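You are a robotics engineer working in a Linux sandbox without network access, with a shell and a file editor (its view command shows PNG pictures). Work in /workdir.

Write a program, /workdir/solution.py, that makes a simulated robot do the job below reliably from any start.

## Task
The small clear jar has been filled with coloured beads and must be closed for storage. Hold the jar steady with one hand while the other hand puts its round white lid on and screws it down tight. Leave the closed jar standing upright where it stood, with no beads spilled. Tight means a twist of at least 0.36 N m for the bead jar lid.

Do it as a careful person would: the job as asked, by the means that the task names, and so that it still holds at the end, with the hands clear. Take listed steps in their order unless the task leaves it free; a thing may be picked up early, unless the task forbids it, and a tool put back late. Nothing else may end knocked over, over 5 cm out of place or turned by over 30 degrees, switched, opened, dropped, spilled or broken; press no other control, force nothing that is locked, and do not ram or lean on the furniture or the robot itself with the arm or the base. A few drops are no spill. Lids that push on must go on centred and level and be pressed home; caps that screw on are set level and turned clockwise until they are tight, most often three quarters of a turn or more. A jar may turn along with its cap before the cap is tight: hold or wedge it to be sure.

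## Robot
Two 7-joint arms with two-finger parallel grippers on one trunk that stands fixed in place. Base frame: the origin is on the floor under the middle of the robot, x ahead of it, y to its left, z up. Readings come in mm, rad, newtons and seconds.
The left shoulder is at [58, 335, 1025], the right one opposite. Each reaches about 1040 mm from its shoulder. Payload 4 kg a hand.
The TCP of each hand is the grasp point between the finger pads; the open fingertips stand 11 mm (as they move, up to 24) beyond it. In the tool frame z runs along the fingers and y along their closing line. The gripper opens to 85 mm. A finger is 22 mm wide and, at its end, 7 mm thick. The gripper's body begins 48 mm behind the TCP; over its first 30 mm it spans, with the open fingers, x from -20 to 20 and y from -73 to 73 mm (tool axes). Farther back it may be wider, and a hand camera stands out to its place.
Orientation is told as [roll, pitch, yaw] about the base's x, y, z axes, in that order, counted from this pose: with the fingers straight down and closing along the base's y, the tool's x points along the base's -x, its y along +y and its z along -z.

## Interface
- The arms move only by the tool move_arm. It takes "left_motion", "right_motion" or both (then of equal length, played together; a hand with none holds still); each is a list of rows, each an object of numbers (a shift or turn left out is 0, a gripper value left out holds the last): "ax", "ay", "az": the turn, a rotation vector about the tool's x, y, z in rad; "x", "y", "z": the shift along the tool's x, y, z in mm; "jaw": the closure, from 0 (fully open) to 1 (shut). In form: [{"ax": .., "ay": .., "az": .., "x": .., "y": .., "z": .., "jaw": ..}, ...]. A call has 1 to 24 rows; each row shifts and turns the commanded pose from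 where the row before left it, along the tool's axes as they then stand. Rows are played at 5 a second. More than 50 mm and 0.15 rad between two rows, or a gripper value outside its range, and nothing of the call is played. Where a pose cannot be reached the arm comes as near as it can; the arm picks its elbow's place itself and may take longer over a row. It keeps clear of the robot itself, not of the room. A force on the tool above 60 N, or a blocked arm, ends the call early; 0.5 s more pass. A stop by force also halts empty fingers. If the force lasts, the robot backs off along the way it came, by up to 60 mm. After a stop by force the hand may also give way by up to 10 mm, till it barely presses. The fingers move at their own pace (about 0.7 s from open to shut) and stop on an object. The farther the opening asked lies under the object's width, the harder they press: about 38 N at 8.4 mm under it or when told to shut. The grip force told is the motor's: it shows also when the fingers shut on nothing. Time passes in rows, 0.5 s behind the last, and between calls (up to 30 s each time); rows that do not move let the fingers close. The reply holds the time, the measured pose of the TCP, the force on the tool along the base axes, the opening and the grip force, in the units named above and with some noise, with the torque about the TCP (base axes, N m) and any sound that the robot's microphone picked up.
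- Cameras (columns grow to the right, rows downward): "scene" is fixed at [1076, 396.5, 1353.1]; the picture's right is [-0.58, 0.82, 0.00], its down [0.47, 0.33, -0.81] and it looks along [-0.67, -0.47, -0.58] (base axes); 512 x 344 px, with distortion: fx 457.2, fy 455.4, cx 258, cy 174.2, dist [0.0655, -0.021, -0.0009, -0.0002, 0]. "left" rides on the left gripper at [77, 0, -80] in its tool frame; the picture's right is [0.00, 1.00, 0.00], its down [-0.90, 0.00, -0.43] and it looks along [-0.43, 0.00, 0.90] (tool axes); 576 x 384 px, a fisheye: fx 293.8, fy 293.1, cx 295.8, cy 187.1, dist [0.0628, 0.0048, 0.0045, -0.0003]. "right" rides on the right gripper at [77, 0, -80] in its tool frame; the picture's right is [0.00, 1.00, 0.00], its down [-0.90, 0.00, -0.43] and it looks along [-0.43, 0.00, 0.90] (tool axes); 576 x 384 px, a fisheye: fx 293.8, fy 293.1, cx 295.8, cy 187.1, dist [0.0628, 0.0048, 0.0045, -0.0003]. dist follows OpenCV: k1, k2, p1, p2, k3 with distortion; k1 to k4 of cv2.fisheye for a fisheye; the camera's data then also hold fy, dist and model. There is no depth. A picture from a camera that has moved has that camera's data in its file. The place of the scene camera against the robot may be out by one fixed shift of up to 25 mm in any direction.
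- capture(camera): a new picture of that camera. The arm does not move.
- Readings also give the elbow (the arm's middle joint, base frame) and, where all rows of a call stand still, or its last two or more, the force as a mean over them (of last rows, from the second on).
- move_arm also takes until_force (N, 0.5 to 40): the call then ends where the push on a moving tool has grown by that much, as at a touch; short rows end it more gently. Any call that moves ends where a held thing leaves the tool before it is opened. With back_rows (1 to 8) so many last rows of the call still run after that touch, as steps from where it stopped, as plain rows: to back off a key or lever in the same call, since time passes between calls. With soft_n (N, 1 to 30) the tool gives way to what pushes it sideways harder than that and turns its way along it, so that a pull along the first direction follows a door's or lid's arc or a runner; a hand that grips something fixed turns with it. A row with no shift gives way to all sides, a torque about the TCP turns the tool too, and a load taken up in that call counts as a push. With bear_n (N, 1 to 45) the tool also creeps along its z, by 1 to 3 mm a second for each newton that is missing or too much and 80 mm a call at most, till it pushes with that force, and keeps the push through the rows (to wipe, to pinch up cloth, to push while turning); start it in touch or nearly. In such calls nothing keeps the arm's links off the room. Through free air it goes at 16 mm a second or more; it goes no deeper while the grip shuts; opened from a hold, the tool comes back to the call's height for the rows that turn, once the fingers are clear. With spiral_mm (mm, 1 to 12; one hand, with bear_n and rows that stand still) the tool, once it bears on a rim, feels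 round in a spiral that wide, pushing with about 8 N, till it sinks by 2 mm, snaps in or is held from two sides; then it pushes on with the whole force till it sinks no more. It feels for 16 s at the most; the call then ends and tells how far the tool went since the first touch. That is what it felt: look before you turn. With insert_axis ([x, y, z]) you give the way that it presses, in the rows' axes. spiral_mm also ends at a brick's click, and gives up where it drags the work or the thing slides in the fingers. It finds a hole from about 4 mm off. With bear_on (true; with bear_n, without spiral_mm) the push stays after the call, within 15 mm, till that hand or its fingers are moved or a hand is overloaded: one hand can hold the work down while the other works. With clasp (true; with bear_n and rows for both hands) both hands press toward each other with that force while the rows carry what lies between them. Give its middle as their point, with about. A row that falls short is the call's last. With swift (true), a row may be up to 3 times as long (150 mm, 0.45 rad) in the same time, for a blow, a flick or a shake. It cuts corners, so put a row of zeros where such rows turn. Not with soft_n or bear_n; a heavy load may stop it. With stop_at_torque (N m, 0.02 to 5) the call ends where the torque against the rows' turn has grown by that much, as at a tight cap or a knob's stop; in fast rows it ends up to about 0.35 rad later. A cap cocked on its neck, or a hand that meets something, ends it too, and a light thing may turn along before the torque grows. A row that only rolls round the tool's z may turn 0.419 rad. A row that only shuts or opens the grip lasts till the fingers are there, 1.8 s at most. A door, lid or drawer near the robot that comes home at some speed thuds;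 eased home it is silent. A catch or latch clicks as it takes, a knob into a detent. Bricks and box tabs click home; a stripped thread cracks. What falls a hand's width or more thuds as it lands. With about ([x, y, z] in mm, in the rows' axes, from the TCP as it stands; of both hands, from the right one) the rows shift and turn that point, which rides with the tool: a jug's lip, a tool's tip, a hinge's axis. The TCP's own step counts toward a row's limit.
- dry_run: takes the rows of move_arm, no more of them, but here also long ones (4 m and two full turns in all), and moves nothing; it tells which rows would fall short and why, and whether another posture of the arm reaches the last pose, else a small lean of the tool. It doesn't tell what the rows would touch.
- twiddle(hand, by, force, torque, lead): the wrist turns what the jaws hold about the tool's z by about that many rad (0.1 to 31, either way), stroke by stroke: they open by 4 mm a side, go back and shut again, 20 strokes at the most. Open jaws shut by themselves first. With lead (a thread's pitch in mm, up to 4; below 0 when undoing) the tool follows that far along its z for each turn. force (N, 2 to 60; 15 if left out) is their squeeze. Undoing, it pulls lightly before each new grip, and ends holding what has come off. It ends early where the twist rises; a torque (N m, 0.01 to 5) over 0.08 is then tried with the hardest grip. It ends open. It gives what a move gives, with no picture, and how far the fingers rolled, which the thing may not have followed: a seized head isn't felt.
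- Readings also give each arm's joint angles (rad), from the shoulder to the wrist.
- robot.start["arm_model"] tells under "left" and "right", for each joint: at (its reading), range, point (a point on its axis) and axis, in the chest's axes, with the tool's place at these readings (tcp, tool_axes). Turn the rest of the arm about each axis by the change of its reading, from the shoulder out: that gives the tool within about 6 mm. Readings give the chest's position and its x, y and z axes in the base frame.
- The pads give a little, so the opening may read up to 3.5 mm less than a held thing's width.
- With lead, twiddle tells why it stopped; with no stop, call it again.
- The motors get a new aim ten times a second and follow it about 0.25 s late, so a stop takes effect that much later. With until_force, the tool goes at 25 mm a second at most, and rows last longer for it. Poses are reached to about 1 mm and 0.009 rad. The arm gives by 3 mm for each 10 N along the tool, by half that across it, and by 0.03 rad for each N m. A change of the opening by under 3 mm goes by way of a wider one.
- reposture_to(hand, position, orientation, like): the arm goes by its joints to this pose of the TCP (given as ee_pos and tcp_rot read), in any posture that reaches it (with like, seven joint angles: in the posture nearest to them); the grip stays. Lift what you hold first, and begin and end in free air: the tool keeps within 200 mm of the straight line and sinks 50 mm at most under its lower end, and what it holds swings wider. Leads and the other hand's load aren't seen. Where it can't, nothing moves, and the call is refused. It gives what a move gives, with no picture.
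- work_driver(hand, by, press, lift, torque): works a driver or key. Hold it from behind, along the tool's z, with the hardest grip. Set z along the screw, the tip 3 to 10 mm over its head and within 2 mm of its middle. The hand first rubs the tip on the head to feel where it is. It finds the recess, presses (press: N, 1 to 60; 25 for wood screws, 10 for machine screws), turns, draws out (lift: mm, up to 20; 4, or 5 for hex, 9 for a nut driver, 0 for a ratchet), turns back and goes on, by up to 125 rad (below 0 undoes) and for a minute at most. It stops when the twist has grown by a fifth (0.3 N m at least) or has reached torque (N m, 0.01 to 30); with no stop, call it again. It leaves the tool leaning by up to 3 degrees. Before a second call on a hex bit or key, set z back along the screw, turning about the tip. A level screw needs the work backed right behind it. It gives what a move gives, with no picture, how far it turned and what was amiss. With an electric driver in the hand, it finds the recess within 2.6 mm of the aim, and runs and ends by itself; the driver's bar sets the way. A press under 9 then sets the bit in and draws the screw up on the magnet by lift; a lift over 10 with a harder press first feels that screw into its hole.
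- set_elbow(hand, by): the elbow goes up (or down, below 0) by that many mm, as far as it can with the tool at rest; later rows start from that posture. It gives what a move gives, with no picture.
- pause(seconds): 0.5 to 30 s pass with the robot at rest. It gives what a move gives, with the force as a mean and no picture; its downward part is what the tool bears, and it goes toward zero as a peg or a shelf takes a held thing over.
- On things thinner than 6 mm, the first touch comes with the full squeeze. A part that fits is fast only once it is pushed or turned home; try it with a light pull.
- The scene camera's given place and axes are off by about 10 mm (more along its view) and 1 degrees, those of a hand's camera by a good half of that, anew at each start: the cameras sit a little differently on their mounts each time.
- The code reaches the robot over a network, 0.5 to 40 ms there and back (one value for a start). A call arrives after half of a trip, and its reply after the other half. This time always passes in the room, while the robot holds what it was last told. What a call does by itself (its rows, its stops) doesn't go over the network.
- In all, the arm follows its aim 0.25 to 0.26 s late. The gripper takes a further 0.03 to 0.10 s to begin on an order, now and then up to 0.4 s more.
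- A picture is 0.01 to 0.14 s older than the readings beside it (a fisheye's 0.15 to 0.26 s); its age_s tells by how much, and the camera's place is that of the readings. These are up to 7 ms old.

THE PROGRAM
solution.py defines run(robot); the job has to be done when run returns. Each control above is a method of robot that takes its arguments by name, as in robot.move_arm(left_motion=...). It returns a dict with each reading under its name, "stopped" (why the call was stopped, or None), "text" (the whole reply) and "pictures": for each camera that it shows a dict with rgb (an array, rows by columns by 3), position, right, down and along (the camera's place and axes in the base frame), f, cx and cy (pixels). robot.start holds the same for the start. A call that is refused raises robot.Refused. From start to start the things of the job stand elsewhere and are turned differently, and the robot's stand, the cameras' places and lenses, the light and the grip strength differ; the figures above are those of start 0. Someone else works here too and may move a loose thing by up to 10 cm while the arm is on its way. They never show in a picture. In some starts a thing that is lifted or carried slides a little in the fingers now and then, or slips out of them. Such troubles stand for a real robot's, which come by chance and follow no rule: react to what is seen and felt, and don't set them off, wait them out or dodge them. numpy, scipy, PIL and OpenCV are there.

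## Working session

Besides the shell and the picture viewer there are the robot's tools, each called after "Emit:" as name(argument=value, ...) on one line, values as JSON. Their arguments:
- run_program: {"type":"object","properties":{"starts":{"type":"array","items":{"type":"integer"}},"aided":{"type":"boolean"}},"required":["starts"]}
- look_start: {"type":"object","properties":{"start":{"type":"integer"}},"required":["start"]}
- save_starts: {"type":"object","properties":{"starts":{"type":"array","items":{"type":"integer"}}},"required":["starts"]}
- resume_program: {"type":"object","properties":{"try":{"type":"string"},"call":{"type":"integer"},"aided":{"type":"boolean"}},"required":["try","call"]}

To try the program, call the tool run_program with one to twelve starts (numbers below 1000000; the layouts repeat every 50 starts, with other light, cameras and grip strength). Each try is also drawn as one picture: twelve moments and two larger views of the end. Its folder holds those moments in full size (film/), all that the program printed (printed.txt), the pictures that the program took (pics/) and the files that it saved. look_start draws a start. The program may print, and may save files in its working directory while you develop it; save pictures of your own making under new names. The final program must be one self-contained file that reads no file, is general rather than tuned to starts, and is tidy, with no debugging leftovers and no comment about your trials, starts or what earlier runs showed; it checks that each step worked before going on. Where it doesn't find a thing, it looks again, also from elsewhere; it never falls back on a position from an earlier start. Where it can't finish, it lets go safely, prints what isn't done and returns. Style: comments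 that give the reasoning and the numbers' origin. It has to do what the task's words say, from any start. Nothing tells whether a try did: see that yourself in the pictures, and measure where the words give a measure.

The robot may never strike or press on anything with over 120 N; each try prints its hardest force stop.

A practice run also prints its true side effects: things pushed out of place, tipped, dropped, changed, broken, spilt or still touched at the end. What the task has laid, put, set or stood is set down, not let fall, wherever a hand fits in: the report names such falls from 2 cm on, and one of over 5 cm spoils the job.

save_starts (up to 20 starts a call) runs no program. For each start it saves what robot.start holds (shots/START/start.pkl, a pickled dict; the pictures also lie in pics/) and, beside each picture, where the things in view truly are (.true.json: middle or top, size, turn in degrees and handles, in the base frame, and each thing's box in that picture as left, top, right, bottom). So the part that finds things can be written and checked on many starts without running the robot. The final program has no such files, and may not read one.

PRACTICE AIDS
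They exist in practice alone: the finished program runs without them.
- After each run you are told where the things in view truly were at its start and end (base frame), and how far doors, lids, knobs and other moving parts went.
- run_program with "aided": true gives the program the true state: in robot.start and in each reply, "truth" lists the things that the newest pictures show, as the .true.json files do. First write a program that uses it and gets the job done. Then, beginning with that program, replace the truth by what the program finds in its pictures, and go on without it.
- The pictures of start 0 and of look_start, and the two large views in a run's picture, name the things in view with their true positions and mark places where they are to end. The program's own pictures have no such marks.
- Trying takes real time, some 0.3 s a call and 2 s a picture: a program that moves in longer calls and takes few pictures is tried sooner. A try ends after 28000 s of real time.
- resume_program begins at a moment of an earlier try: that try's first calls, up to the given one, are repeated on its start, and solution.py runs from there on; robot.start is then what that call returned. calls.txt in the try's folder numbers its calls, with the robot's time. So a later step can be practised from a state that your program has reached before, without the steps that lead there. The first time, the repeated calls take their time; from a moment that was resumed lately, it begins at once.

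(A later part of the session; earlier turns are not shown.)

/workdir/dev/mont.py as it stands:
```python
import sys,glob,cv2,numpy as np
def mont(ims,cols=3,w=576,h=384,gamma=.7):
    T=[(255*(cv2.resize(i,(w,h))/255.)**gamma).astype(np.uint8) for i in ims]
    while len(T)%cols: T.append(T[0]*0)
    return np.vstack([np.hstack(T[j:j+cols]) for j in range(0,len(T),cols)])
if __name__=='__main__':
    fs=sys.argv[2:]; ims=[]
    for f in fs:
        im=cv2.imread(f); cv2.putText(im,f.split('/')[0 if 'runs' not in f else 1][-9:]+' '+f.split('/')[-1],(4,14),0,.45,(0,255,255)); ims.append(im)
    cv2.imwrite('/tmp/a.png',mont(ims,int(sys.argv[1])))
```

Emit:
run_program(starts=[0,1,2,3,10,20,21,27], aided=true)

```text
start 0: the program ran to its end; ended at 40 s after 38 calls; force stops 0; side effects: bead jar is still touched; picture: runs/010_start0/film.png
truly, at the start (base frame, mm): bead jar middle [734.0, 176.0, 828.0], turned 58.0 degrees; bead jar lid middle [770.0, -90.0, 805.0], turned -90.0 degrees
truly, at the end (base frame, mm): bead jar middle [790.0, 129.0, 828.0], turned 16.0 degrees; bead jar lid middle [770.0, -90.0, 805.0], turned -90.0 degrees; masking tape strip middle [1042.0, 26.0, 813.0], turned -90.0 degrees; card panel middle [1067.0, 133.0, 810.0], its own corners [[996.0, 186.0, 810.0], [998.0, 77.0, 810.0], [1139.0, 81.0, 810.0], [1137.0, 190.0, 810.0]], 100% lying open; grey ink pad lid middle [929.0, -122.0, 820.0], turned 2.0 degrees; grey ink pad middle [929.0, -122.0, 814.0], turned 2.0 degrees; stamping press middle [1098.0, 110.0, 812.0], turned -90.0 degrees; scrap paper sheet middle [1098.0, 112.0, 809.0], its own corners [[989.0, 194.0, 809.0], [990.0, 28.0, 809.0], [1207.0, 30.0, 809.0], [1206.0, 195.0, 809.0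]], 100% lying open; lilac ink pad middle [1059.0, 296.0, 814.0], turned -105.0 degrees; glass craft mat middle [1108.0, 56.0, 802.0], turned -90.0 degrees; background stamp middle [1070.0, -114.0, 817.0], turned -89.0 degrees; stamping press lid middle [1099.0, -96.0, 812.0], turned to 181.0 degrees (shut 0.0, open 181.0); foam pad middle [1099.0, -105.0, 807.0], its own corners [[986.0, -27.0, 807.0], [994.0, -193.0, 806.0], [1212.0, -183.0, 807.0], [1204.0, -17.0, 807.0]], 100% lying open; lilac ink pad lid middle [1178.0, 305.0, 811.0], turned -91.0 degrees
truly, parts that move: stamping press lid turns from 0 (shut) to 181 (open) degrees: 181 at the start, 181 to 181 on the way, 181 at the end
, [734.0, 176.0, 828.0], 58.0, 0), ('bead jar lid', [770.0, -90.0, 805.0], -90.0, 0)]
20  r t 18.8 p [ 601.5 -327.5 1049.2] err [ 1.5  2.5 -0.8] [ 2.  0. -6.] F [-0.1, -0.9, 0.2] T [0.02, -0.03, 0.02] w 85.3 0.1  
21  l t 20.5 p [732.9 175.  930.7] err [-1.1 -1.   0.7] [ 0. -4. -1.] F [0.5, 0.2, 0.2] T [0.02, -0.01, 0.0] w 85.3 0.1  
   shot left jar [('bead jar', [734.0, 176.0, 828.0], 58.0, 0), ('bead jar lid', [770.0, -90.0, 805.0], -90.0, 0)]
23  l t 22.2 p [724.8 179.9 905.9] err [-0.82 -0.6  -0.19] [ 4. -2.  6.] F [0.0, -0.2, 0.1] T [-0.02, 0.0, 0.01] w 85.3 0.0  
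   shot left jar [('bead jar', [734.0, 176.0, 828.0], 58.0, 0), ('bead jar lid', [770.0, -90.0, 805.0], -90.0, 0)]
25  l t 23.7 p [726.9 179.7 825.8] err [ 1.28 -0.8  -0.29] [ 3. -1.  4.] F [0.0, 0.3, -0.2] T [-0.01, 0.03, 0.01] w 85.3 0.0  
   shot left jar [('bead jar', [734.0, 176.0, 828.0], 58.0, 0), ('bead jar lid', [770.0, -90.0, 805.0], -90.0, 0)]
27 jaw l t 24.9 p [726.8 179.7 825.6] err [ 1.18 -0.8  -0.49] [ 3. -1.  4.] F [-0.3, -0.7, -0.2] T [-0.03, 0.01, -0.02] w 56.7 0.2  
28 jaw l t 26.3 p [726.7 179.8 825.6] err [ 1.08 -0.7  -0.49] [ 3. -1.  4.] F [-0.5, 0.6, 0.4] T [-0.03, -0.02, 0.01] w 47.4 36.3  
   shot left jarheld [('bead jar', [734.0, 176.0, 828.0], 58.0, 0), ('bead jar lid', [770.0, -90.0, 805.0], -90.0, 0)]
30 carry l t 28.2 p [790.9 126.9 833.4] err [ 0.9  -1.1   1.31] [ 1. -1.  1.] F [0.4, 0.3, -0.8] T [-0.02, 0.0, -0.01] w 47.4 36.6  
31  l t 29.9 p [788.4 137.2 831.1] err [ 1.65  0.26 -0.99] [ 2. -0.  0.] F [0.5, -0.1, -0.6] T [0.01, 0.07, -0.01] w 47.4 37.7  
32 down l t 31.6 p [787.2 136.6 825.5] err [ 0.45 -0.34  3.41] [-0. -1.  1.] F [0.3, -0.3, 0.4] T [-0.01, -0.01, 0.01] w 47.4 36.3 stopped in row 5 (left hand): the force on the too 
33  r t 35.5 p [819.4  63.2 910.5] err [5.46 0.98 0.5 ] [-2.  3. -2.] F [0.9, -0.3, -0.4] T [0.01, -0.02, -0.01] w 85.3 0.0  
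   shot right jarheld [('bead jar', [790.0, 129.0, 828.0], 16.0, 0), ('bead jar lid', [770.0, -90.0, 805.0], -90.0, 0)]
35  r t 37.6 p [791.7 128.5 949.5] err [ 1.7  0.5 -0.5] [-2.  3. -2.] F [-0.8, 0.1, -0.7] T [0.02, -0.01, 0.05] w 85.3 0.3  
   shot right jarheld [('bead jar', [790.0, 129.0, 828.0], 16.0, 0), ('bead jar lid', [770.0, -90.0, 805.0], -90.0, 0)]
37  r t 39.5 p [793.6 127.3 900.4] err [ 3.6 -0.7  0.4] [-2.  3. -2.] F [0.8, -0.9, -0.5] T [-0.06, -0.01, 0.01] w 85.3 0.1  
   shot right jarheld [('bead jar', [790.0, 129.0, 828.0], 16.0, 0), ('bead jar lid', [770.0, -90.0, 805.0], -90.0, 0)]

start 1: the program ran to its end; ended at 41 s after 38 calls; force stops 0; side effects: bead jar is still touched; picture: runs/010_start1/film.png
truly, at the start (base frame, mm): bead jar middle [904.0, 147.0, 828.0], turned -30.0 degrees
truly, at the end (base frame, mm): bead jar middle [790.0, 113.0, 828.0], turned -72.0 degrees; bead jar lid middle [870.0, -90.0, 805.0], turned -90.0 degrees; grey ink pad lid middle [1029.0, -122.0, 820.0], turned 2.0 degrees; grey ink pad middle [1029.0, -122.0, 814.0], turned 2.0 degrees; masking tape strip middle [1142.0, 26.0, 813.0], turned -90.0 degrees; card panel middle [1167.0, 133.0, 810.0], its own corners [[1096.0, 186.0, 810.0], [1098.0, 77.0, 810.0], [1239.0, 81.0, 810.0], [1237.0, 190.0, 810.0]], 100% lying open; stamping press middle [1198.0, 110.0, 812.0], turned -90.0 degrees; lilac ink pad middle [1159.0, 296.0, 814.0], turned -105.0 degrees; scrap paper sheet middle [1198.0, 112.0, 809.0], its own corners [[1089.0, 194.0, 809.0], [1090.0, 28.0, 809.0], [1307.0, 30.0, 809.0], [1306.0, 195.0, 809.0]], 100% lying open; glass craft mat middle [1208.0, 56.0, 802.0], turned -90.0 degrees; background stamp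 middle [1170.0, -114.0, 817.0], turned -89.0 degrees
truly, parts that move: stamping press lid turns from 0 (shut) to 181 (open) degrees: 181 at the start, 181 to 181 on the way, 181 at the end
 jar', [904.0, 147.0, 828.0], -30.0, 0), ('bead jar lid', [870.0, -90.0, 805.0], -90.0, 0)]
20  r t 19.8 p [ 600.6 -328.4 1050.2] err [0.6 1.6 0.2] [-0.  4. -2.] F [0.0, 0.5, 0.1] T [0.0, -0.01, 0.01] w 85.2 0.1  
21  l t 22.2 p [905.4 147.2 931.7] err [1.4 0.2 1.7] [-5. -0. -3.] F [-0.7, -0.1, -1.3] T [-0.03, 0.0, -0.02] w 85.2 0.1  
   shot left jar [('bead jar', [904.0, 147.0, 828.0], -30.0, 0), ('bead jar lid', [870.0, -90.0, 805.0], -90.0, 0)]
23  l t 24.7 p [896.  151.6 907.2] err [0.43 0.2  1.11] [-3. -2.  0.] F [-0.4, 0.8, -0.7] T [0.0, -0.01, -0.03] w 85.2 0.1  
   shot left jar [('bead jar', [904.0, 147.0, 828.0], -30.0, 0), ('bead jar lid', [870.0, -90.0, 805.0], -90.0, 0)]
25  l t 26.2 p [896.8 152.  825.5] err [ 1.23  0.6  -0.59] [-3. -2. -1.] F [-0.2, -0.4, 0.3] T [-0.02, 0.0, -0.01] w 85.2 0.1  
   shot left jar [('bead jar', [904.0, 147.0, 828.0], -30.0, 0), ('bead jar lid', [870.0, -90.0, 805.0], -90.0, 0)]
27 jaw l t 27.2 p [895.9 151.2 825.8] err [ 0.33 -0.2  -0.29] [-3. -2. -1.] F [0.1, -0.1, -0.5] T [0.02, 0.02, -0.02] w 56.4 0.1  
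28 jaw l t 29.1 p [896.2 151.3 825.8] err [ 0.63 -0.1  -0.29] [-3. -2. -1.] F [0.6, 0.7, -0.2] T [-0.04, 0.01, 0.01] w 46.2 26.4  
   shot left jarheld [('bead jar', [905.0, 147.0, 828.0], -30.0, 0), ('bead jar lid', [870.0, -90.0, 805.0], -90.0, 0)]
30 carry l t 31.4 p [789.4 111.2 832.5] err [-0.6  -2.3   0.41] [-3. -2.  1.] F [0.1, 0.6, -1.0] T [0.01, 0.01, 0.02] w 46.2 26.1  
31  l t 33.2 p [787.5 121.2 832.9] err [ 0.75 -1.24  0.81] [-1.  0. -4.] F [0.1, 0.0, -1.0] T [-0.01, 0.01, 0.03] w 46.2 26.7  
32 down l t 34.9 p [786.9 121.5 825.8] err [ 0.15 -0.94  3.71] [-3. -0. -2.] F [0.3, 0.0, 0.3] T [-0.03, 0.02, -0.03] w 46.2 27.0 stopped in row 5 (left hand): the force on the too 
33  r t 38.8 p [815.4  48.5 910.1] err [1.46 0.78 0.1 ] [ 2.  6. -4.] F [0.6, -0.1, -0.4] T [-0.01, -0.01, 0.01] w 85.2 0.1  
   shot right jarheld [('bead jar', [790.0, 113.0, 828.0], -72.0, 0), ('bead jar lid', [870.0, -90.0, 805.0], -90.0, 0)]
35  r t 40.2 p [790.7 114.5 949.2] err [ 0.7  1.  -0.8] [ 2.  6. -4.] F [-0.3, 0.2, -0.5] T [-0.01, 0.01, -0.01] w 85.2 0.1  
   shot right jarheld [('bead jar', [790.0, 113.0, 828.0], -72.0, 0), ('bead jar lid', [870.0, -90.0, 805.0], -90.0, 0)]
37  r t 41.4 p [790.6 112.9 899.6] err [ 0.6 -0.6 -0.4] [ 2.  6. -6.] F [-0.2, 0.2, 0.3] T [0.05, 0.02, 0.02] w 85.2 0.0  
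   shot right jarheld [('bead jar', [790.0, 113.0, 828.0], -72.0, 0), ('bead jar lid', [870.0, -90.0, 805.0], -90.0, 0)]

start 2: the program ran to its end; ended at 40 s after 38 calls; force stops 0; side effects: bead jar was pushed out of place; bead jar is still touched; picture: runs/010_start2/film.png
truly, at the start (base frame, mm): bead jar middle [932.0, 249.0, 828.0], turned 141.0 degrees
truly, at the end (base frame, mm): bead jar middle [790.0, 165.0, 828.0], turned 92.0 degrees; bead jar lid middle [870.0, -40.0, 805.0], turned -90.0 degrees; grey ink pad lid middle [1029.0, -72.0, 820.0], turned 2.0 degrees; grey ink pad middle [1029.0, -72.0, 814.0], turned 2.0 degrees; masking tape strip middle [1142.0, 76.0, 813.0], turned -90.0 degrees; card panel middle [1167.0, 183.0, 810.0], its own corners [[1096.0, 236.0, 810.0], [1098.0, 127.0, 810.0], [1239.0, 131.0, 810.0], [1237.0, 240.0, 810.0]], 100% lying open; lilac ink pad middle [1159.0, 346.0, 814.0], turned -105.0 degrees; stamping press middle [1198.0, 160.0, 812.0], turned -90.0 degrees; scrap paper sheet middle [1198.0, 162.0, 809.0], its own corners [[1089.0, 244.0, 809.0], [1090.0, 78.0, 809.0], [1307.0, 80.0, 809.0], [1306.0, 245.0, 809.0]], 100% lying open; glass craft mat middle [1208.0, 106.0, 802.0], turned -90.0 degrees
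truly, parts that move: stamping press lid turns from 0 (shut) to 181 (open) degrees: 181 at the start, 181 to 181 on the way, 181 at the end
ght cal [('bead jar', [932.0, 249.0, 828.0], 141.0, 0), ('bead jar lid', [870.0, -40.0, 805.0], -90.0, 0)]
20  r t 18.9 p [ 597.7 -327.8 1049.2] err [-2.3  2.2 -0.8] [ 3.  2. -1.] F [-0.3, -0.8, 0.0] T [0.01, 0.04, 0.01] w 85.2 0.1  
21  l t 21.2 p [930.5 250.7 931.4] err [-1.5  1.7  1.4] [-0. -2.  0.] F [-0.2, 0.1, -0.7] T [-0.04, 0.0, 0.0] w 85.3 0.0  
   shot left jar [('bead jar', [932.0, 249.0, 828.0], 141.0, 0), ('bead jar lid', [870.0, -40.0, 805.0], -90.0, 0)]
23  l t 23.3 p [921.9 251.8 907. ] err [-1.2  -0.55  0.91] [ 2. -2.  4.] F [-0.8, -0.5, -0.9] T [0.01, -0.02, 0.0] w 85.3 0.1  
   shot left jar [('bead jar', [932.0, 249.0, 828.0], 141.0, 0), ('bead jar lid', [870.0, -40.0, 805.0], -90.0, 0)]
25  l t 24.9 p [923.4 252.4 824.6] err [ 0.3   0.05 -1.49] [1. 1. 1.] F [1.1, 0.5, 0.6] T [0.04, 0.08, 0.02] w 85.3 0.1  
   shot left jar [('bead jar', [932.0, 249.0, 828.0], 141.0, 0), ('bead jar lid', [870.0, -40.0, 805.0], -90.0, 0)]
27 jaw l t 26.0 p [923.4 252.4 824.6] err [ 0.3   0.05 -1.49] [1. 1. 2.] F [0.4, 0.4, 0.8] T [0.03, 0.02, 0.01] w 56.2 0.1  
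28 jaw l t 27.4 p [923.6 251.9 825.2] err [ 0.5  -0.45 -0.89] [-2. -5.  2.] F [0.5, -0.5, 2.0] T [0.03, 0.01, 0.02] w 47.1 40.2  
   shot left jarheld [('bead jar', [932.0, 249.0, 828.0], 141.0, 0), ('bead jar lid', [870.0, -40.0, 805.0], -90.0, 0)]
30 carry l t 30.4 p [790.  162.8 830.6] err [ 0.   -1.7  -1.49] [-3. -4.  3.] F [0.0, 0.2, -0.4] T [-0.01, -0.04, 0.01] w 47.1 40.6  
31  l t 32.5 p [786.8 172.8 831. ] err [ 0.05 -0.64 -1.09] [-4.  1.  0.] F [-1.0, -0.2, 0.0] T [0.03, 0.01, -0.05] w 47.1 41.0  
32 down l t 34.3 p [787.5 174.4 825.2] err [0.75 0.96 3.11] [-3. -1.  3.] F [-0.9, -0.6, 1.6] T [-0.01, -0.03, 0.01] w 47.1 40.3 stopped in row 5 (left hand): the force on the too 
33  r t 37.8 p [811.2 103.7 907.7] err [-2.74  4.98 -2.3 ] [2. 0. 4.] F [0.2, 0.5, 0.7] T [0.01, -0.01, 0.04] w 85.2 0.0  
   shot right jarheld [('bead jar', [790.0, 166.0, 828.0], 92.0, 0), ('bead jar lid', [870.0, -40.0, 805.0], -90.0, 0)]
35  r t 39.2 p [787.4 167.1 947.7] err [-2.6  2.6 -2.3] [2. 0. 4.] F [0.1, 0.8, -0.2] T [0.0, 0.0, -0.02] w 85.2 0.0  
   shot right jarheld [('bead jar', [790.0, 166.0, 828.0], 92.0, 0), ('bead jar lid', [870.0, -40.0, 805.0], -90.0, 0)]
37  r t 40.3 p [786.9 169.1 896.8] err [-3.1  4.6 -3.2] [2. 2. 3.] F [-0.3, -0.6, 0.2] T [-0.03, -0.01, -0.02] w 85.2 0.1  
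   shot right jarheld [('bead jar', [790.0, 165.0, 828.0], 92.0, 0), ('bead jar lid', [870.0, -40.0, 805.0], -90.0, 0)]

start 3: the program ran to its end; ended at 41 s after 38 calls; force stops 0; side effects: bead jar is still touched; picture: runs/010_start3/film.png
truly, at the start (base frame, mm): bead jar middle [714.0, 228.0, 828.0], turned -107.0 degrees; bead jar lid middle [770.0, -90.0, 805.0], turned -90.0 degrees
truly, at the end (base frame, mm): bead jar middle [790.0, 155.0, 828.0], turned -152.0 degrees; bead jar lid middle [770.0, -90.0, 805.0], turned -90.0 degrees; card panel middle [1067.0, 133.0, 810.0], its own corners [[996.0, 186.0, 810.0], [998.0, 77.0, 810.0], [1139.0, 81.0, 810.0], [1137.0, 190.0, 810.0]], 100% lying open; masking tape strip middle [1042.0, 26.0, 813.0], turned -90.0 degrees; lilac ink pad middle [1059.0, 296.0, 814.0], turned -105.0 degrees; stamping press middle [1098.0, 110.0, 812.0], turned -90.0 degrees; scrap paper sheet middle [1098.0, 112.0, 809.0], its own corners [[989.0, 194.0, 809.0], [990.0, 28.0, 809.0], [1207.0, 30.0, 809.0], [1206.0, 195.0, 809.0]], 100% lying open; grey ink pad lid middle [929.0, -122.0, 820.0], turned 2.0 degrees; grey ink pad middle [929.0, -122.0, 814.0], turned 2.0 degrees; glass craft mat middle [1108.0, 56.0, 802.0], turned -90.0 degrees; background stamp middle [1070.0, -114.0, 817.0], turned -89.0 degrees; stamping press lid middle [1099.0, -96.0, 812.0], turned to 181.0 degrees (shut 0.0, open 181.0); foam pad middle [1099.0, -105.0, 807.0], its own corners [[986.0, -27.0, 807.0], [994.0, -193.0, 806.0], [1212.0, -183.0, 807.0], [1204.0, -17.0, 807.0]], 100% lying open; lilac ink pad lid middle [1178.0, 305.0, 811.0], turned -91.0 degrees
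truly, parts that move: stamping press lid turns from 0 (shut) to 181 (open) degrees: 181 at the start, 181 to 181 on the way, 181 at the end
ad jar', [714.0, 228.0, 828.0], -107.0, 0), ('bead jar lid', [770.0, -90.0, 805.0], -90.0, 0)]
20  r t 20.1 p [ 600.  -329.3 1050. ] err [0.  0.7 0. ] [ 1. -3. -0.] F [0.5, -0.2, -0.9] T [-0.01, -0.01, 0.04] w 84.8 0.2  
21  l t 21.8 p [713.5 228.4 929.1] err [-0.5  0.4 -0.9] [-1.  2.  2.] F [0.5, 0.0, -0.2] T [0.02, 0.0, -0.01] w 85.2 0.1  
   shot left jar [('bead jar', [714.0, 228.0, 828.0], -107.0, 0), ('bead jar lid', [770.0, -90.0, 805.0], -90.0, 0)]
23  l t 23.8 p [705.3 231.6 906.1] err [-0.03 -0.31  0.01] [ 2.  3. -1.] F [0.0, -0.3, 0.2] T [0.01, 0.0, -0.01] w 85.2 0.0  
   shot left jar [('bead jar', [714.0, 228.0, 828.0], -107.0, 0), ('bead jar lid', [770.0, -90.0, 805.0], -90.0, 0)]
25  l t 25.4 p [706.3 232.  825.1] err [ 0.97  0.09 -0.99] [ 1.  3. -2.] F [-0.5, 0.2, 0.1] T [0.01, 0.03, 0.01] w 85.2 0.0  
   shot left jar [('bead jar', [714.0, 228.0, 828.0], -107.0, 0), ('bead jar lid', [770.0, -90.0, 805.0], -90.0, 0)]
27 jaw l t 26.6 p [706.2 231.9 825.1] err [ 0.87 -0.01 -0.99] [ 1.  3. -1.] F [0.1, 0.5, -0.9] T [-0.01, 0.0, -0.02] w 56.7 0.1  
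28 jaw l t 28.1 p [706.2 232.  825.2] err [ 0.87  0.09 -0.89] [ 1.  3. -1.] F [0.1, -0.6, -0.4] T [0.02, 0.03, 0.01] w 47.0 38.5  
   shot left jarheld [('bead jar', [714.0, 228.0, 828.0], -107.0, 0), ('bead jar lid', [770.0, -90.0, 805.0], -90.0, 0)]
30 carry l t 30.5 p [790.9 154.1 832.1] err [0.9  0.1  0.01] [ 2.  3. -0.] F [0.2, 0.6, 0.4] T [-0.01, 0.0, 0.03] w 47.0 38.1  
31  l t 32.7 p [786.9 163.3 831.8] err [ 0.15  0.36 -0.29] [-3.  2.  4.] F [-0.3, -0.9, -1.4] T [0.02, -0.02, 0.0] w 47.0 39.7  
32 down l t 34.4 p [786.6 162.7 825.4] err [-0.15 -0.24  3.31] [-3.  1.  5.] F [-0.6, 0.6, 0.4] T [0.02, 0.04, 0.0] w 47.0 38.0 stopped in row 5 (left hand): the force on the too 
33  r t 37.9 p [814.3  91.9 910.1] err [0.36 3.68 0.1 ] [-0. -8.  5.] F [0.3, -0.1, 0.8] T [-0.03, -0.01, -0.01] w 84.8 0.0  
   shot right jarheld [('bead jar', [790.0, 155.0, 828.0], -152.0, 0), ('bead jar lid', [770.0, -90.0, 805.0], -90.0, 0)]
35  r t 39.4 p [790.2 156.2 950.1] err [0.2 2.2 0.1] [-0. -8.  3.] F [-0.5, -0.1, -0.7] T [0.01, -0.02, -0.05] w 84.8 0.1  
   shot right jarheld [('bead jar', [790.0, 155.0, 828.0], -152.0, 0), ('bead jar lid', [770.0, -90.0, 805.0], -90.0, 0)]
37  r t 40.6 p [790.7 155.4 900.7] err [0.7 1.4 0.7] [-0. -8.  3.] F [0.1, -0.4, 0.0] T [0.01, 0.0, 0.0] w 84.8 0.1  
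   shot right jarheld [('bead jar', [790.0, 155.0, 828.0], -152.0, 0), ('bead jar lid', [770.0, -90.0, 805.0], -90.0, 0)]

start 10: the program ran to its end; ended at 41 s after 38 calls; force stops 0; side effects: bead jar is still touched; picture: runs/010_start10/film.png
truly, at the start (base frame, mm): bead jar middle [922.0, 149.0, 828.0], turned 150.0 degrees; bead jar lid middle [870.0, -140.0, 805.0], turned -90.0 degrees
truly, at the end (base frame, mm): bead jar middle [791.0, 114.0, 828.0], turned 108.0 degrees; bead jar lid middle [870.0, -140.0, 805.0], turned -90.0 degrees; grey ink pad lid middle [1029.0, -172.0, 820.0], turned 2.0 degrees; grey ink pad middle [1029.0, -172.0, 814.0], turned 2.0 degrees; card panel middle [1167.0, 83.0, 810.0], its own corners [[1096.0, 136.0, 810.0], [1098.0, 27.0, 810.0], [1239.0, 31.0, 810.0], [1237.0, 140.0, 810.0]], 100% lying open; masking tape strip middle [1142.0, -24.0, 813.0], turned -90.0 degrees; lilac ink pad middle [1159.0, 246.0, 814.0], turned -105.0 degrees; stamping press middle [1198.0, 60.0, 812.0], turned -90.0 degrees; scrap paper sheet middle [1198.0, 62.0, 809.0], its own corners [[1089.0, 144.0, 809.0], [1090.0, -22.0, 809.0], [1307.0, -20.0, 809.0], [1306.0, 145.0, 809.0]], 100% lying open; glass craft mat middle [1208.0, 6.0, 802.0], turned -90.0 degrees
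truly, parts that move: stamping press lid turns from 0 (shut) to 181 (open) degrees: 181 at the start, 181 to 181 on the way, 181 at the end
149.0, 828.0], 150.0, 0), ('bead jar lid', [870.0, -140.0, 805.0], -90.0, 0)]
20  r t 19.3 p [ 600.6 -329.2 1049.6] err [ 0.6  0.8 -0.4] [-1. -1. -0.] F [-0.4, -1.2, 0.0] T [-0.02, 0.03, -0.01] w 85.2 0.0  
21  l t 22.1 p [924.6 147.5 930.1] err [ 2.6 -1.5  0.1] [-2.  0.  0.] F [0.7, -1.1, 0.4] T [-0.03, 0.04, -0.01] w 85.4 0.1  
   shot left jar [('bead jar', [922.0, 149.0, 828.0], 150.0, 0), ('bead jar lid', [870.0, -140.0, 805.0], -90.0, 0)]
23  l t 24.5 p [913.9 153.9 905.1] err [ 0.36  0.56 -0.99] [-5. -1.  3.] F [-0.1, 0.1, -0.1] T [0.04, 0.03, -0.01] w 85.4 0.1  
   shot left jar [('bead jar', [922.0, 149.0, 828.0], 150.0, 0), ('bead jar lid', [870.0, -140.0, 805.0], -90.0, 0)]
25  l t 26.1 p [914.1 153.5 826.9] err [0.56 0.16 0.81] [-5. -1.  2.] F [-0.6, -1.0, -0.3] T [0.01, -0.02, 0.02] w 85.4 0.0  
   shot left jar [('bead jar', [922.0, 149.0, 828.0], 150.0, 0), ('bead jar lid', [870.0, -140.0, 805.0], -90.0, 0)]
27 jaw l t 27.1 p [914.  153.5 826.9] err [0.46 0.16 0.81] [-5. -1.  2.] F [-1.1, 0.0, 1.2] T [0.02, 0.02, -0.02] w 56.6 0.2  
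28 jaw l t 28.6 p [914.  153.6 826.9] err [0.46 0.26 0.81] [-6. -1.  1.] F [-0.5, 0.3, -0.6] T [-0.05, 0.0, -0.02] w 46.3 27.6  
   shot left jarheld [('bead jar', [922.0, 149.0, 828.0], 150.0, 0), ('bead jar lid', [870.0, -140.0, 805.0], -90.0, 0)]
30 carry l t 31.3 p [790.1 113.9 832.3] err [ 0.1  -0.6   0.21] [-6. -1.  1.] F [0.3, 1.0, -0.5] T [0.0, -0.03, 0.01] w 46.3 27.1  
31  l t 33.2 p [787.6 123.1 830.7] err [ 0.85 -0.34 -1.39] [-1. -1. -2.] F [0.1, 0.5, 0.1] T [0.01, -0.01, 0.0] w 46.3 27.9  
32 down l t 34.8 p [787.8 123.3 827. ] err [ 1.05 -0.14  4.91] [-3. -2.  0.] F [-0.8, -0.4, 1.0] T [0.0, 0.02, -0.03] w 46.3 27.3 stopped in row 5 (left hand): the force on the too 
33  r t 38.0 p [813.3  50.7 909.6] err [-0.64  1.98 -0.4 ] [-6.  0.  3.] F [0.7, 0.2, -0.8] T [0.02, -0.02, -0.05] w 85.2 0.0  
   shot right jarheld [('bead jar', [791.0, 114.0, 828.0], 108.0, 1), ('bead jar lid', [870.0, -140.0, 805.0], -90.0, 0)]
35  r t 39.4 p [789.4 114.5 950.7] err [-0.6  0.   0.7] [-5. -1.  2.] F [-0.3, 0.0, 0.3] T [-0.01, 0.01, 0.02] w 85.2 0.1  
   shot right jarheld [('bead jar', [790.0, 114.0, 828.0], 108.0, 1), ('bead jar lid', [870.0, -140.0, 805.0], -90.0, 0)]
37  r t 40.6 p [790.3 114.7 899.7] err [ 0.3  0.2 -0.3] [-4. -1.  1.] F [-0.5, -0.4, -0.6] T [-0.03, -0.01, -0.02] w 85.2 0.1  
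   shot right jarheld [('bead jar', [791.0, 114.0, 828.0], 108.0, 1), ('bead jar lid', [870.0, -140.0, 805.0], -90.0, 0)]

start 20: the program ran to its end; ended at 29 s after 30 calls; force stops 0; side effects: bead jar is still touched; picture: runs/010_start20/film.png
truly, at the start (base frame, mm): bead jar middle [689.0, -107.0, 828.0], turned -162.0 degrees; bead jar lid middle [770.0, -90.0, 805.0], turned -90.0 degrees
truly, at the end (base frame, mm): bead jar middle [689.0, -107.0, 828.0], turned -162.0 degrees; bead jar lid middle [770.0, -90.0, 805.0], turned -90.0 degrees; grey ink pad lid middle [929.0, -122.0, 820.0], turned 2.0 degrees; grey ink pad middle [929.0, -122.0, 814.0], turned 2.0 degrees; masking tape strip middle [1042.0, 26.0, 813.0], turned -90.0 degrees; background stamp middle [1070.0, -113.0, 817.0], turned -89.0 degrees; stamping press lid middle [1099.0, -96.0, 812.0], turned to 181.0 degrees (shut 0.0, open 181.0); foam pad middle [1099.0, -105.0, 807.0], its own corners [[986.0, -27.0, 807.0], [994.0, -193.0, 806.0], [1212.0, -182.0, 807.0], [1204.0, -17.0, 807.0]], 100% lying open
truly, parts that move: stamping press lid turns from 0 (shut) to 181 (open) degrees: 181 at the start, 181 to 181 on the way, 181 at the end
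0.0, 0)]
   shot right cal [('bead jar', [689.0, -107.0, 828.0], -162.0, 0), ('bead jar lid', [770.0, -90.0, 805.0], -90.0, 0)]
14  r t 14.6 p [ 730.6 -200.5  930.4] err [ 0.6 -0.5  0.4] [-2.  0.  1.] F [-0.7, 0.1, 0.6] T [0.01, 0.01, -0.01] w 85.2 0.0  
14  l t 14.6 p [730.1 199.3 929.4] err [ 0.1 -0.7 -0.6] [3. 3. 1.] F [-0.1, -0.1, 0.6] T [0.0, 0.03, 0.01] w 85.2 0.3  
   shot left cal [('bead jar', [689.0, -107.0, 828.0], -162.0, 0), ('bead jar lid', [770.0, -90.0, 805.0], -90.0, 0)]
   shot right cal [('bead jar', [689.0, -107.0, 828.0], -162.0, 0), ('bead jar lid', [770.0, -90.0, 805.0], -90.0, 0)]
17  r t 17.1 p [ 740.2 -200.3  950.6] err [ 0.2 -0.3  0.6] [-2. -1. -3.] F [-0.9, -0.6, 0.0] T [0.0, 0.02, 0.01] w 85.2 0.0  
17  l t 17.1 p [740.5 200.1 949.7] err [ 0.5  0.1 -0.3] [-2. -2.  2.] F [-0.1, 0.9, -0.2] T [0.0, 0.02, 0.01] w 85.2 0.1  
   shot left cal [('bead jar', [689.0, -107.0, 828.0], -162.0, 0), ('bead jar lid', [770.0, -90.0, 805.0], -90.0, 0)]
   shot right cal [('bead jar', [689.0, -107.0, 828.0], -162.0, 0), ('bead jar lid', [770.0, -90.0, 805.0], -90.0, 0)]
20  r t 19.7 p [ 601.6 -329.1 1049.5] err [ 1.6  0.9 -0.5] [-6. -0. -3.] F [0.4, 1.1, 0.4] T [-0.02, 0.03, -0.01] w 85.2 0.1  
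21  l t 22.1 p [ 689.4 -108.1  930. ] err [ 0.4 -1.1  0. ] [-3. -2. -1.] F [-0.4, -0.1, -0.4] T [0.01, -0.01, -0.02] w 85.2 0.0  
   shot left jar [('bead jar', [689.0, -107.0, 828.0], -162.0, 0), ('bead jar lid', [770.0, -90.0, 805.0], -90.0, 0)]
23  l t 23.9 p [ 682.8 -100.3  906. ] err [-0.09 -0.59 -0.09] [-2.  1.  4.] F [-0.5, -0.8, -0.1] T [-0.02, 0.01, -0.01] w 85.2 0.1  
   shot left jar [('bead jar', [689.0, -107.0, 828.0], -162.0, 0), ('bead jar lid', [770.0, -90.0, 805.0], -90.0, 0)]
25  l t 25.4 p [ 683.8 -100.8  826.2] err [ 0.91 -1.09  0.11] [-2.  2.  2.] F [0.4, -0.3, 0.7] T [-0.01, 0.0, -0.02] w 85.2 0.1  
   shot left jar [('bead jar', [689.0, -107.0, 828.0], -162.0, 0), ('bead jar lid', [770.0, -90.0, 805.0], -90.0, 0)]
27 jaw l t 26.4 p [ 683.7 -100.8  826.1] err [ 0.81 -1.09  0.01] [-2.  2.  2.] F [0.0, -1.0, -0.8] T [-0.01, -0.01, 0.01] w 56.4 0.1  
28 jaw l t 28.0 p [ 683.6 -100.8  826. ] err [ 0.71 -1.09 -0.09] [-2.  1.  4.] F [-0.2, -0.6, -0.2] T [0.02, 0.0, -0.03] w 47.1 23.0  
   shot left jarheld [('bead jar', [689.0, -107.0, 828.0], -162.0, 0), ('bead jar lid', [770.0, -90.0, 805.0], -90.0, 0)]
30 carry l t 28.8 p [ 683.6 -100.8  826. ] err [ 0.71 -1.09 -0.09] [-2.  1.  4.] F [0.3, 0.4, -0.2] T [0.01, 0.02, -0.01] w 47.1 23.0

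start 21: the program ran to its end; ended at 30 s after 30 calls; force stops 0; side effects: bead jar is still touched; picture: runs/010_start21/film.png
truly, at the start (base frame, mm): bead jar middle [940.0, -67.0, 828.0], turned 60.0 degrees
truly, at the end (base frame, mm): bead jar middle [940.0, -67.0, 828.0], turned 60.0 degrees; bead jar lid middle [870.0, -90.0, 805.0], turned -90.0 degrees; grey ink pad lid middle [1029.0, -122.0, 820.0], turned 2.0 degrees; grey ink pad middle [1029.0, -122.0, 814.0], turned 2.0 degrees; masking tape strip middle [1142.0, 26.0, 813.0], turned -90.0 degrees; background stamp middle [1170.0, -114.0, 817.0], turned -89.0 degrees; stamping press lid middle [1199.0, -96.0, 812.0], turned to 181.0 degrees (shut 0.0, open 181.0); foam pad middle [1199.0, -105.0, 807.0], its own corners [[1086.0, -27.0, 807.0], [1094.0, -193.0, 806.0], [1312.0, -183.0, 807.0], [1304.0, -17.0, 807.0]], 100% lying open; glass craft mat middle [1208.0, 56.0, 802.0], turned -90.0 degrees; card panel middle [1167.0, 133.0, 810.0], its own corners [[1096.0, 186.0, 810.0], [1098.0, 77.0, 810.0], [1239.0, 81.0, 810.0], [1237.0, 190.0, 810.0]], 100% lying open; scrap paper sheet middle [1198.0, 112.0, 809.0], its own corners [[1089.0, 194.0, 809.0], [1090.0, 28.0, 809.0], [1307.0, 30.0, 809.0], [1306.0, 195.0, 809.0]], 100% lying open; stamping press middle [1198.0, 110.0, 812.0], turned -90.0 degrees; spare card panel middle [1120.0, -400.0, 800.0], its own corners [[1053.0, -343.0, 800.0], [1047.0, -450.0, 800.0], [1187.0, -458.0, 800.0], [1193.0, -350.0, 800.0]], 100% lying open; lilac ink pad middle [1159.0, 296.0, 814.0], turned -105.0 degrees
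truly, parts that move: stamping press lid turns from 0 (shut) to 181 (open) degrees: 181 at the start, 181 to 181 on the way, 181 at the end
0, -67.0, 828.0], 60.0, 0), ('bead jar lid', [870.0, -90.0, 805.0], -90.0, 0)]
   shot right cal [('bead jar', [940.0, -67.0, 828.0], 60.0, 0), ('bead jar lid', [870.0, -90.0, 805.0], -90.0, 0)]
14  r t 14.9 p [ 730.9 -199.1  929.5] err [ 0.9  0.9 -0.5] [-1.  0.  3.] F [0.1, -0.7, -0.6] T [-0.02, 0.02, 0.01] w 85.1 0.1  
14  l t 14.9 p [729.7 199.  929.6] err [-0.3 -1.  -0.4] [3. 1. 2.] F [0.8, 0.7, 0.2] T [0.01, 0.0, 0.03] w 85.3 0.0  
   shot left cal [('bead jar', [940.0, -67.0, 828.0], 60.0, 0), ('bead jar lid', [870.0, -90.0, 805.0], -90.0, 0)]
   shot right cal [('bead jar', [940.0, -67.0, 828.0], 60.0, 0), ('bead jar lid', [870.0, -90.0, 805.0], -90.0, 0)]
17  r t 17.4 p [ 740.4 -199.2  949.7] err [ 0.4  0.8 -0.3] [ 3. -4. -2.] F [-0.3, 0.5, -0.1] T [0.0, -0.01, -0.01] w 85.1 0.0  
17  l t 17.4 p [740.3 199.5 949.6] err [ 0.3 -0.5 -0.4] [-0. -3.  2.] F [0.2, 0.0, 0.4] T [0.0, 0.02, 0.0] w 85.3 0.1  
   shot left cal [('bead jar', [940.0, -67.0, 828.0], 60.0, 0), ('bead jar lid', [870.0, -90.0, 805.0], -90.0, 0)]
   shot right cal [('bead jar', [940.0, -67.0, 828.0], 60.0, 0), ('bead jar lid', [870.0, -90.0, 805.0], -90.0, 0)]
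20  r t 19.2 p [ 599.9 -329.4 1047.6] err [-0.1  0.6 -2.4] [ 4. -2.  2.] F [0.1, 0.7, 1.0] T [-0.02, 0.01, 0.01] w 85.1 0.1  
21  l t 22.7 p [939.1 -67.8 929.8] err [-0.9 -0.8 -0.2] [-5.  1.  2.] F [-0.9, 0.0, 0.3] T [0.03, 0.0, 0.02] w 85.3 0.1  
   shot left jar [('bead jar', [940.0, -67.0, 828.0], 60.0, 0), ('bead jar lid', [870.0, -90.0, 805.0], -90.0, 0)]
23  l t 25.4 p [933.  -62.9 905.3] err [ 0.34 -1.95 -0.79] [4. 2. 3.] F [0.5, -1.1, 0.3] T [-0.03, -0.02, 0.02] w 85.3 0.2  
   shot left jar [('bead jar', [940.0, -67.0, 828.0], 60.0, 0), ('bead jar lid', [870.0, -90.0, 805.0], -90.0, 0)]
25  l t 26.9 p [933.5 -61.1 825.4] err [ 0.84 -0.15 -0.69] [4. 2. 3.] F [-0.4, 0.2, -0.7] T [-0.02, 0.0, 0.01] w 85.3 0.1  
   shot left jar [('bead jar', [940.0, -67.0, 828.0], 60.0, 0), ('bead jar lid', [870.0, -90.0, 805.0], -90.0, 0)]
27 jaw l t 28.1 p [933.6 -61.  825.2] err [ 0.94 -0.05 -0.89] [4. 2. 3.] F [0.5, -0.7, 0.1] T [0.01, 0.02, -0.01] w 56.3 0.2  
28 jaw l t 29.6 p [933.5 -61.2 825.4] err [ 0.84 -0.25 -0.69] [-1.  3.  4.] F [0.1, 0.2, 0.2] T [-0.01, 0.01, 0.03] w 46.2 23.4  
   shot left jarheld [('bead jar', [940.0, -67.0, 828.0], 60.0, 0), ('bead jar lid', [870.0, -90.0, 805.0], -90.0, 0)]
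30 carry l t 30.4 p [933.5 -61.2 825.4] err [ 0.84 -0.25 -0.69] [-1.  3.  4.] F [0.0, 0.5, 0.1] T [0.01, 0.02, 0.01] w 46.2 23.2

start 27: the program ran to its end; ended at 38 s after 38 calls; force stops 0; side effects: bead jar is still touched; picture: runs/010_start27/film.png
truly, at the start (base frame, mm): bead jar middle [738.0, 110.0, 828.0], turned 36.0 degrees
truly, at the end (base frame, mm): bead jar middle [791.0, 93.0, 828.0], turned -1.0 degrees; bead jar lid middle [770.0, -90.0, 805.0], turned -90.0 degrees; masking tape strip middle [1042.0, 26.0, 813.0], turned -90.0 degrees; grey ink pad lid middle [929.0, -122.0, 820.0], turned 2.0 degrees; grey ink pad middle [929.0, -122.0, 814.0], turned 2.0 degrees; card panel middle [1067.0, 133.0, 810.0], its own corners [[996.0, 186.0, 810.0], [998.0, 77.0, 810.0], [1139.0, 81.0, 810.0], [1137.0, 190.0, 810.0]], 100% lying open; stamping press middle [1098.0, 110.0, 812.0], turned -90.0 degrees; scrap paper sheet middle [1098.0, 112.0, 809.0], its own corners [[989.0, 194.0, 809.0], [990.0, 28.0, 809.0], [1207.0, 30.0, 809.0], [1206.0, 195.0, 809.0]], 100% lying open; glass craft mat middle [1108.0, 56.0, 802.0], turned -90.0 degrees; lilac ink pad middle [1059.0, 296.0, 814.0], turned -105.0 degrees; background stamp middle [1070.0, -114.0, 817.0], turned -89.0 degrees; stamping press lid middle [1099.0, -96.0, 812.0], turned to 181.0 degrees (shut 0.0, open 181.0); foam pad middle [1099.0, -105.0, 807.0], its own corners [[986.0, -27.0, 807.0], [994.0, -193.0, 806.0], [1212.0, -183.0, 807.0], [1204.0, -17.0, 807.0]], 100% lying open; lilac ink pad lid middle [1178.0, 305.0, 811.0], turned -91.0 degrees
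truly, parts that move: stamping press lid turns from 0 (shut) to 181 (open) degrees: 181 at the start, 181 to 181 on the way, 181 at the end
bead jar', [738.0, 110.0, 828.0], 36.0, 0), ('bead jar lid', [770.0, -90.0, 805.0], -90.0, 0)]
20  r t 19.9 p [ 600.  -329.7 1049.7] err [ 0.   0.3 -0.3] [-3.  1. -4.] F [0.1, 0.4, 0.4] T [0.0, -0.02, 0.02] w 85.2 0.1  
21  l t 21.5 p [738.6 109.6 930.9] err [ 0.6 -0.4  0.9] [2. 0. 4.] F [-1.1, -0.7, 0.0] T [-0.01, 0.0, -0.02] w 85.2 0.0  
   shot left jar [('bead jar', [738.0, 110.0, 828.0], 36.0, 0), ('bead jar lid', [770.0, -90.0, 805.0], -90.0, 0)]
23  l t 23.2 p [730.5 115.3 905.8] err [ 0.45  0.08 -0.29] [-1.  0. -1.] F [-0.3, 0.8, -0.1] T [0.01, 0.0, 0.03] w 85.2 0.0  
   shot left jar [('bead jar', [738.0, 110.0, 828.0], 36.0, 0), ('bead jar lid', [770.0, -90.0, 805.0], -90.0, 0)]
25  l t 24.9 p [728.9 115.7 825.6] err [-1.15  0.48 -0.49] [-2.  1. -2.] F [-0.4, 0.4, -0.1] T [-0.02, 0.01, 0.01] w 85.2 0.1  
   shot left jar [('bead jar', [738.0, 110.0, 828.0], 36.0, 0), ('bead jar lid', [770.0, -90.0, 805.0], -90.0, 0)]
27 jaw l t 26.1 p [728.9 115.7 826.6] err [-1.15  0.48  0.51] [-2.  1. -2.] F [-0.4, 0.5, 0.2] T [-0.01, -0.03, 0.02] w 56.5 0.1  
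28 jaw l t 27.5 p [728.9 115.7 826.5] err [-1.15  0.48  0.41] [-1.  0. -2.] F [-0.4, 0.1, 1.1] T [-0.02, 0.0, 0.01] w 47.3 29.1  
   shot left jarheld [('bead jar', [738.0, 110.0, 828.0], 36.0, 0), ('bead jar lid', [770.0, -90.0, 805.0], -90.0, 0)]
30 carry l t 29.3 p [789.9  94.3 831. ] err [-0.1  -0.7  -1.09] [-2.  1. -2.] F [-0.5, -0.2, -0.1] T [0.0, 0.04, 0.03] w 47.3 28.5  
31  l t 30.9 p [787.  103.7 832.4] err [ 0.25 -0.24  0.31] [ 2. -1. -1.] F [-0.4, 0.3, -1.4] T [-0.02, -0.01, -0.04] w 47.3 30.0  
32 down l t 32.6 p [787.1 104.1 826.6] err [0.35 0.16 4.51] [-0. -1.  0.] F [-0.9, 0.6, 0.7] T [-0.02, 0.01, -0.02] w 47.3 28.8 stopped in row 5 (left hand): the force on the too 
33  r t 35.9 p [812.9  28.  909.6] err [-1.04 -1.22 -0.4 ] [ 0.  3. -4.] F [0.3, 0.0, -0.2] T [0.04, -0.02, -0.01] w 85.2 0.1  
   shot right jarheld [('bead jar', [791.0, 93.0, 828.0], -1.0, 0), ('bead jar lid', [770.0, -90.0, 805.0], -90.0, 0)]
35  r t 37.3 p [789.4  94.2 947.2] err [-0.6 -0.8 -2.8] [ 0.  3. -4.] F [0.7, -0.1, 0.2] T [-0.06, 0.01, -0.04] w 85.2 0.1  
   shot right jarheld [('bead jar', [791.0, 93.0, 828.0], -1.0, 0), ('bead jar lid', [770.0, -90.0, 805.0], -90.0, 0)]
37  r t 38.5 p [790.1  94.6 897.4] err [ 0.1 -0.4 -2.6] [ 0.  3. -4.] F [-0.1, 0.3, 0.7] T [-0.01, 0.03, -0.05] w 85.2 0.1  
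   shot right jarheld [('bead jar', [791.0, 93.0, 828.0], -1.0, 0), ('bead jar lid', [770.0, -90.0, 805.0], -90.0, 0)]
```

```bash
cd /workdir
python3 dev/mont.py 4 $(ls runs/010_start20/pics/*right.png | sed -n '2,5p') $(ls runs/010_start27/pics/*left.png | sed -n '2p;6,8p')  $(ls runs/010_start27/pics/*right.png | tail -3) $(ls runs/010_start2/pics/*right.png | tail -1)
```

```text
(no output)
```

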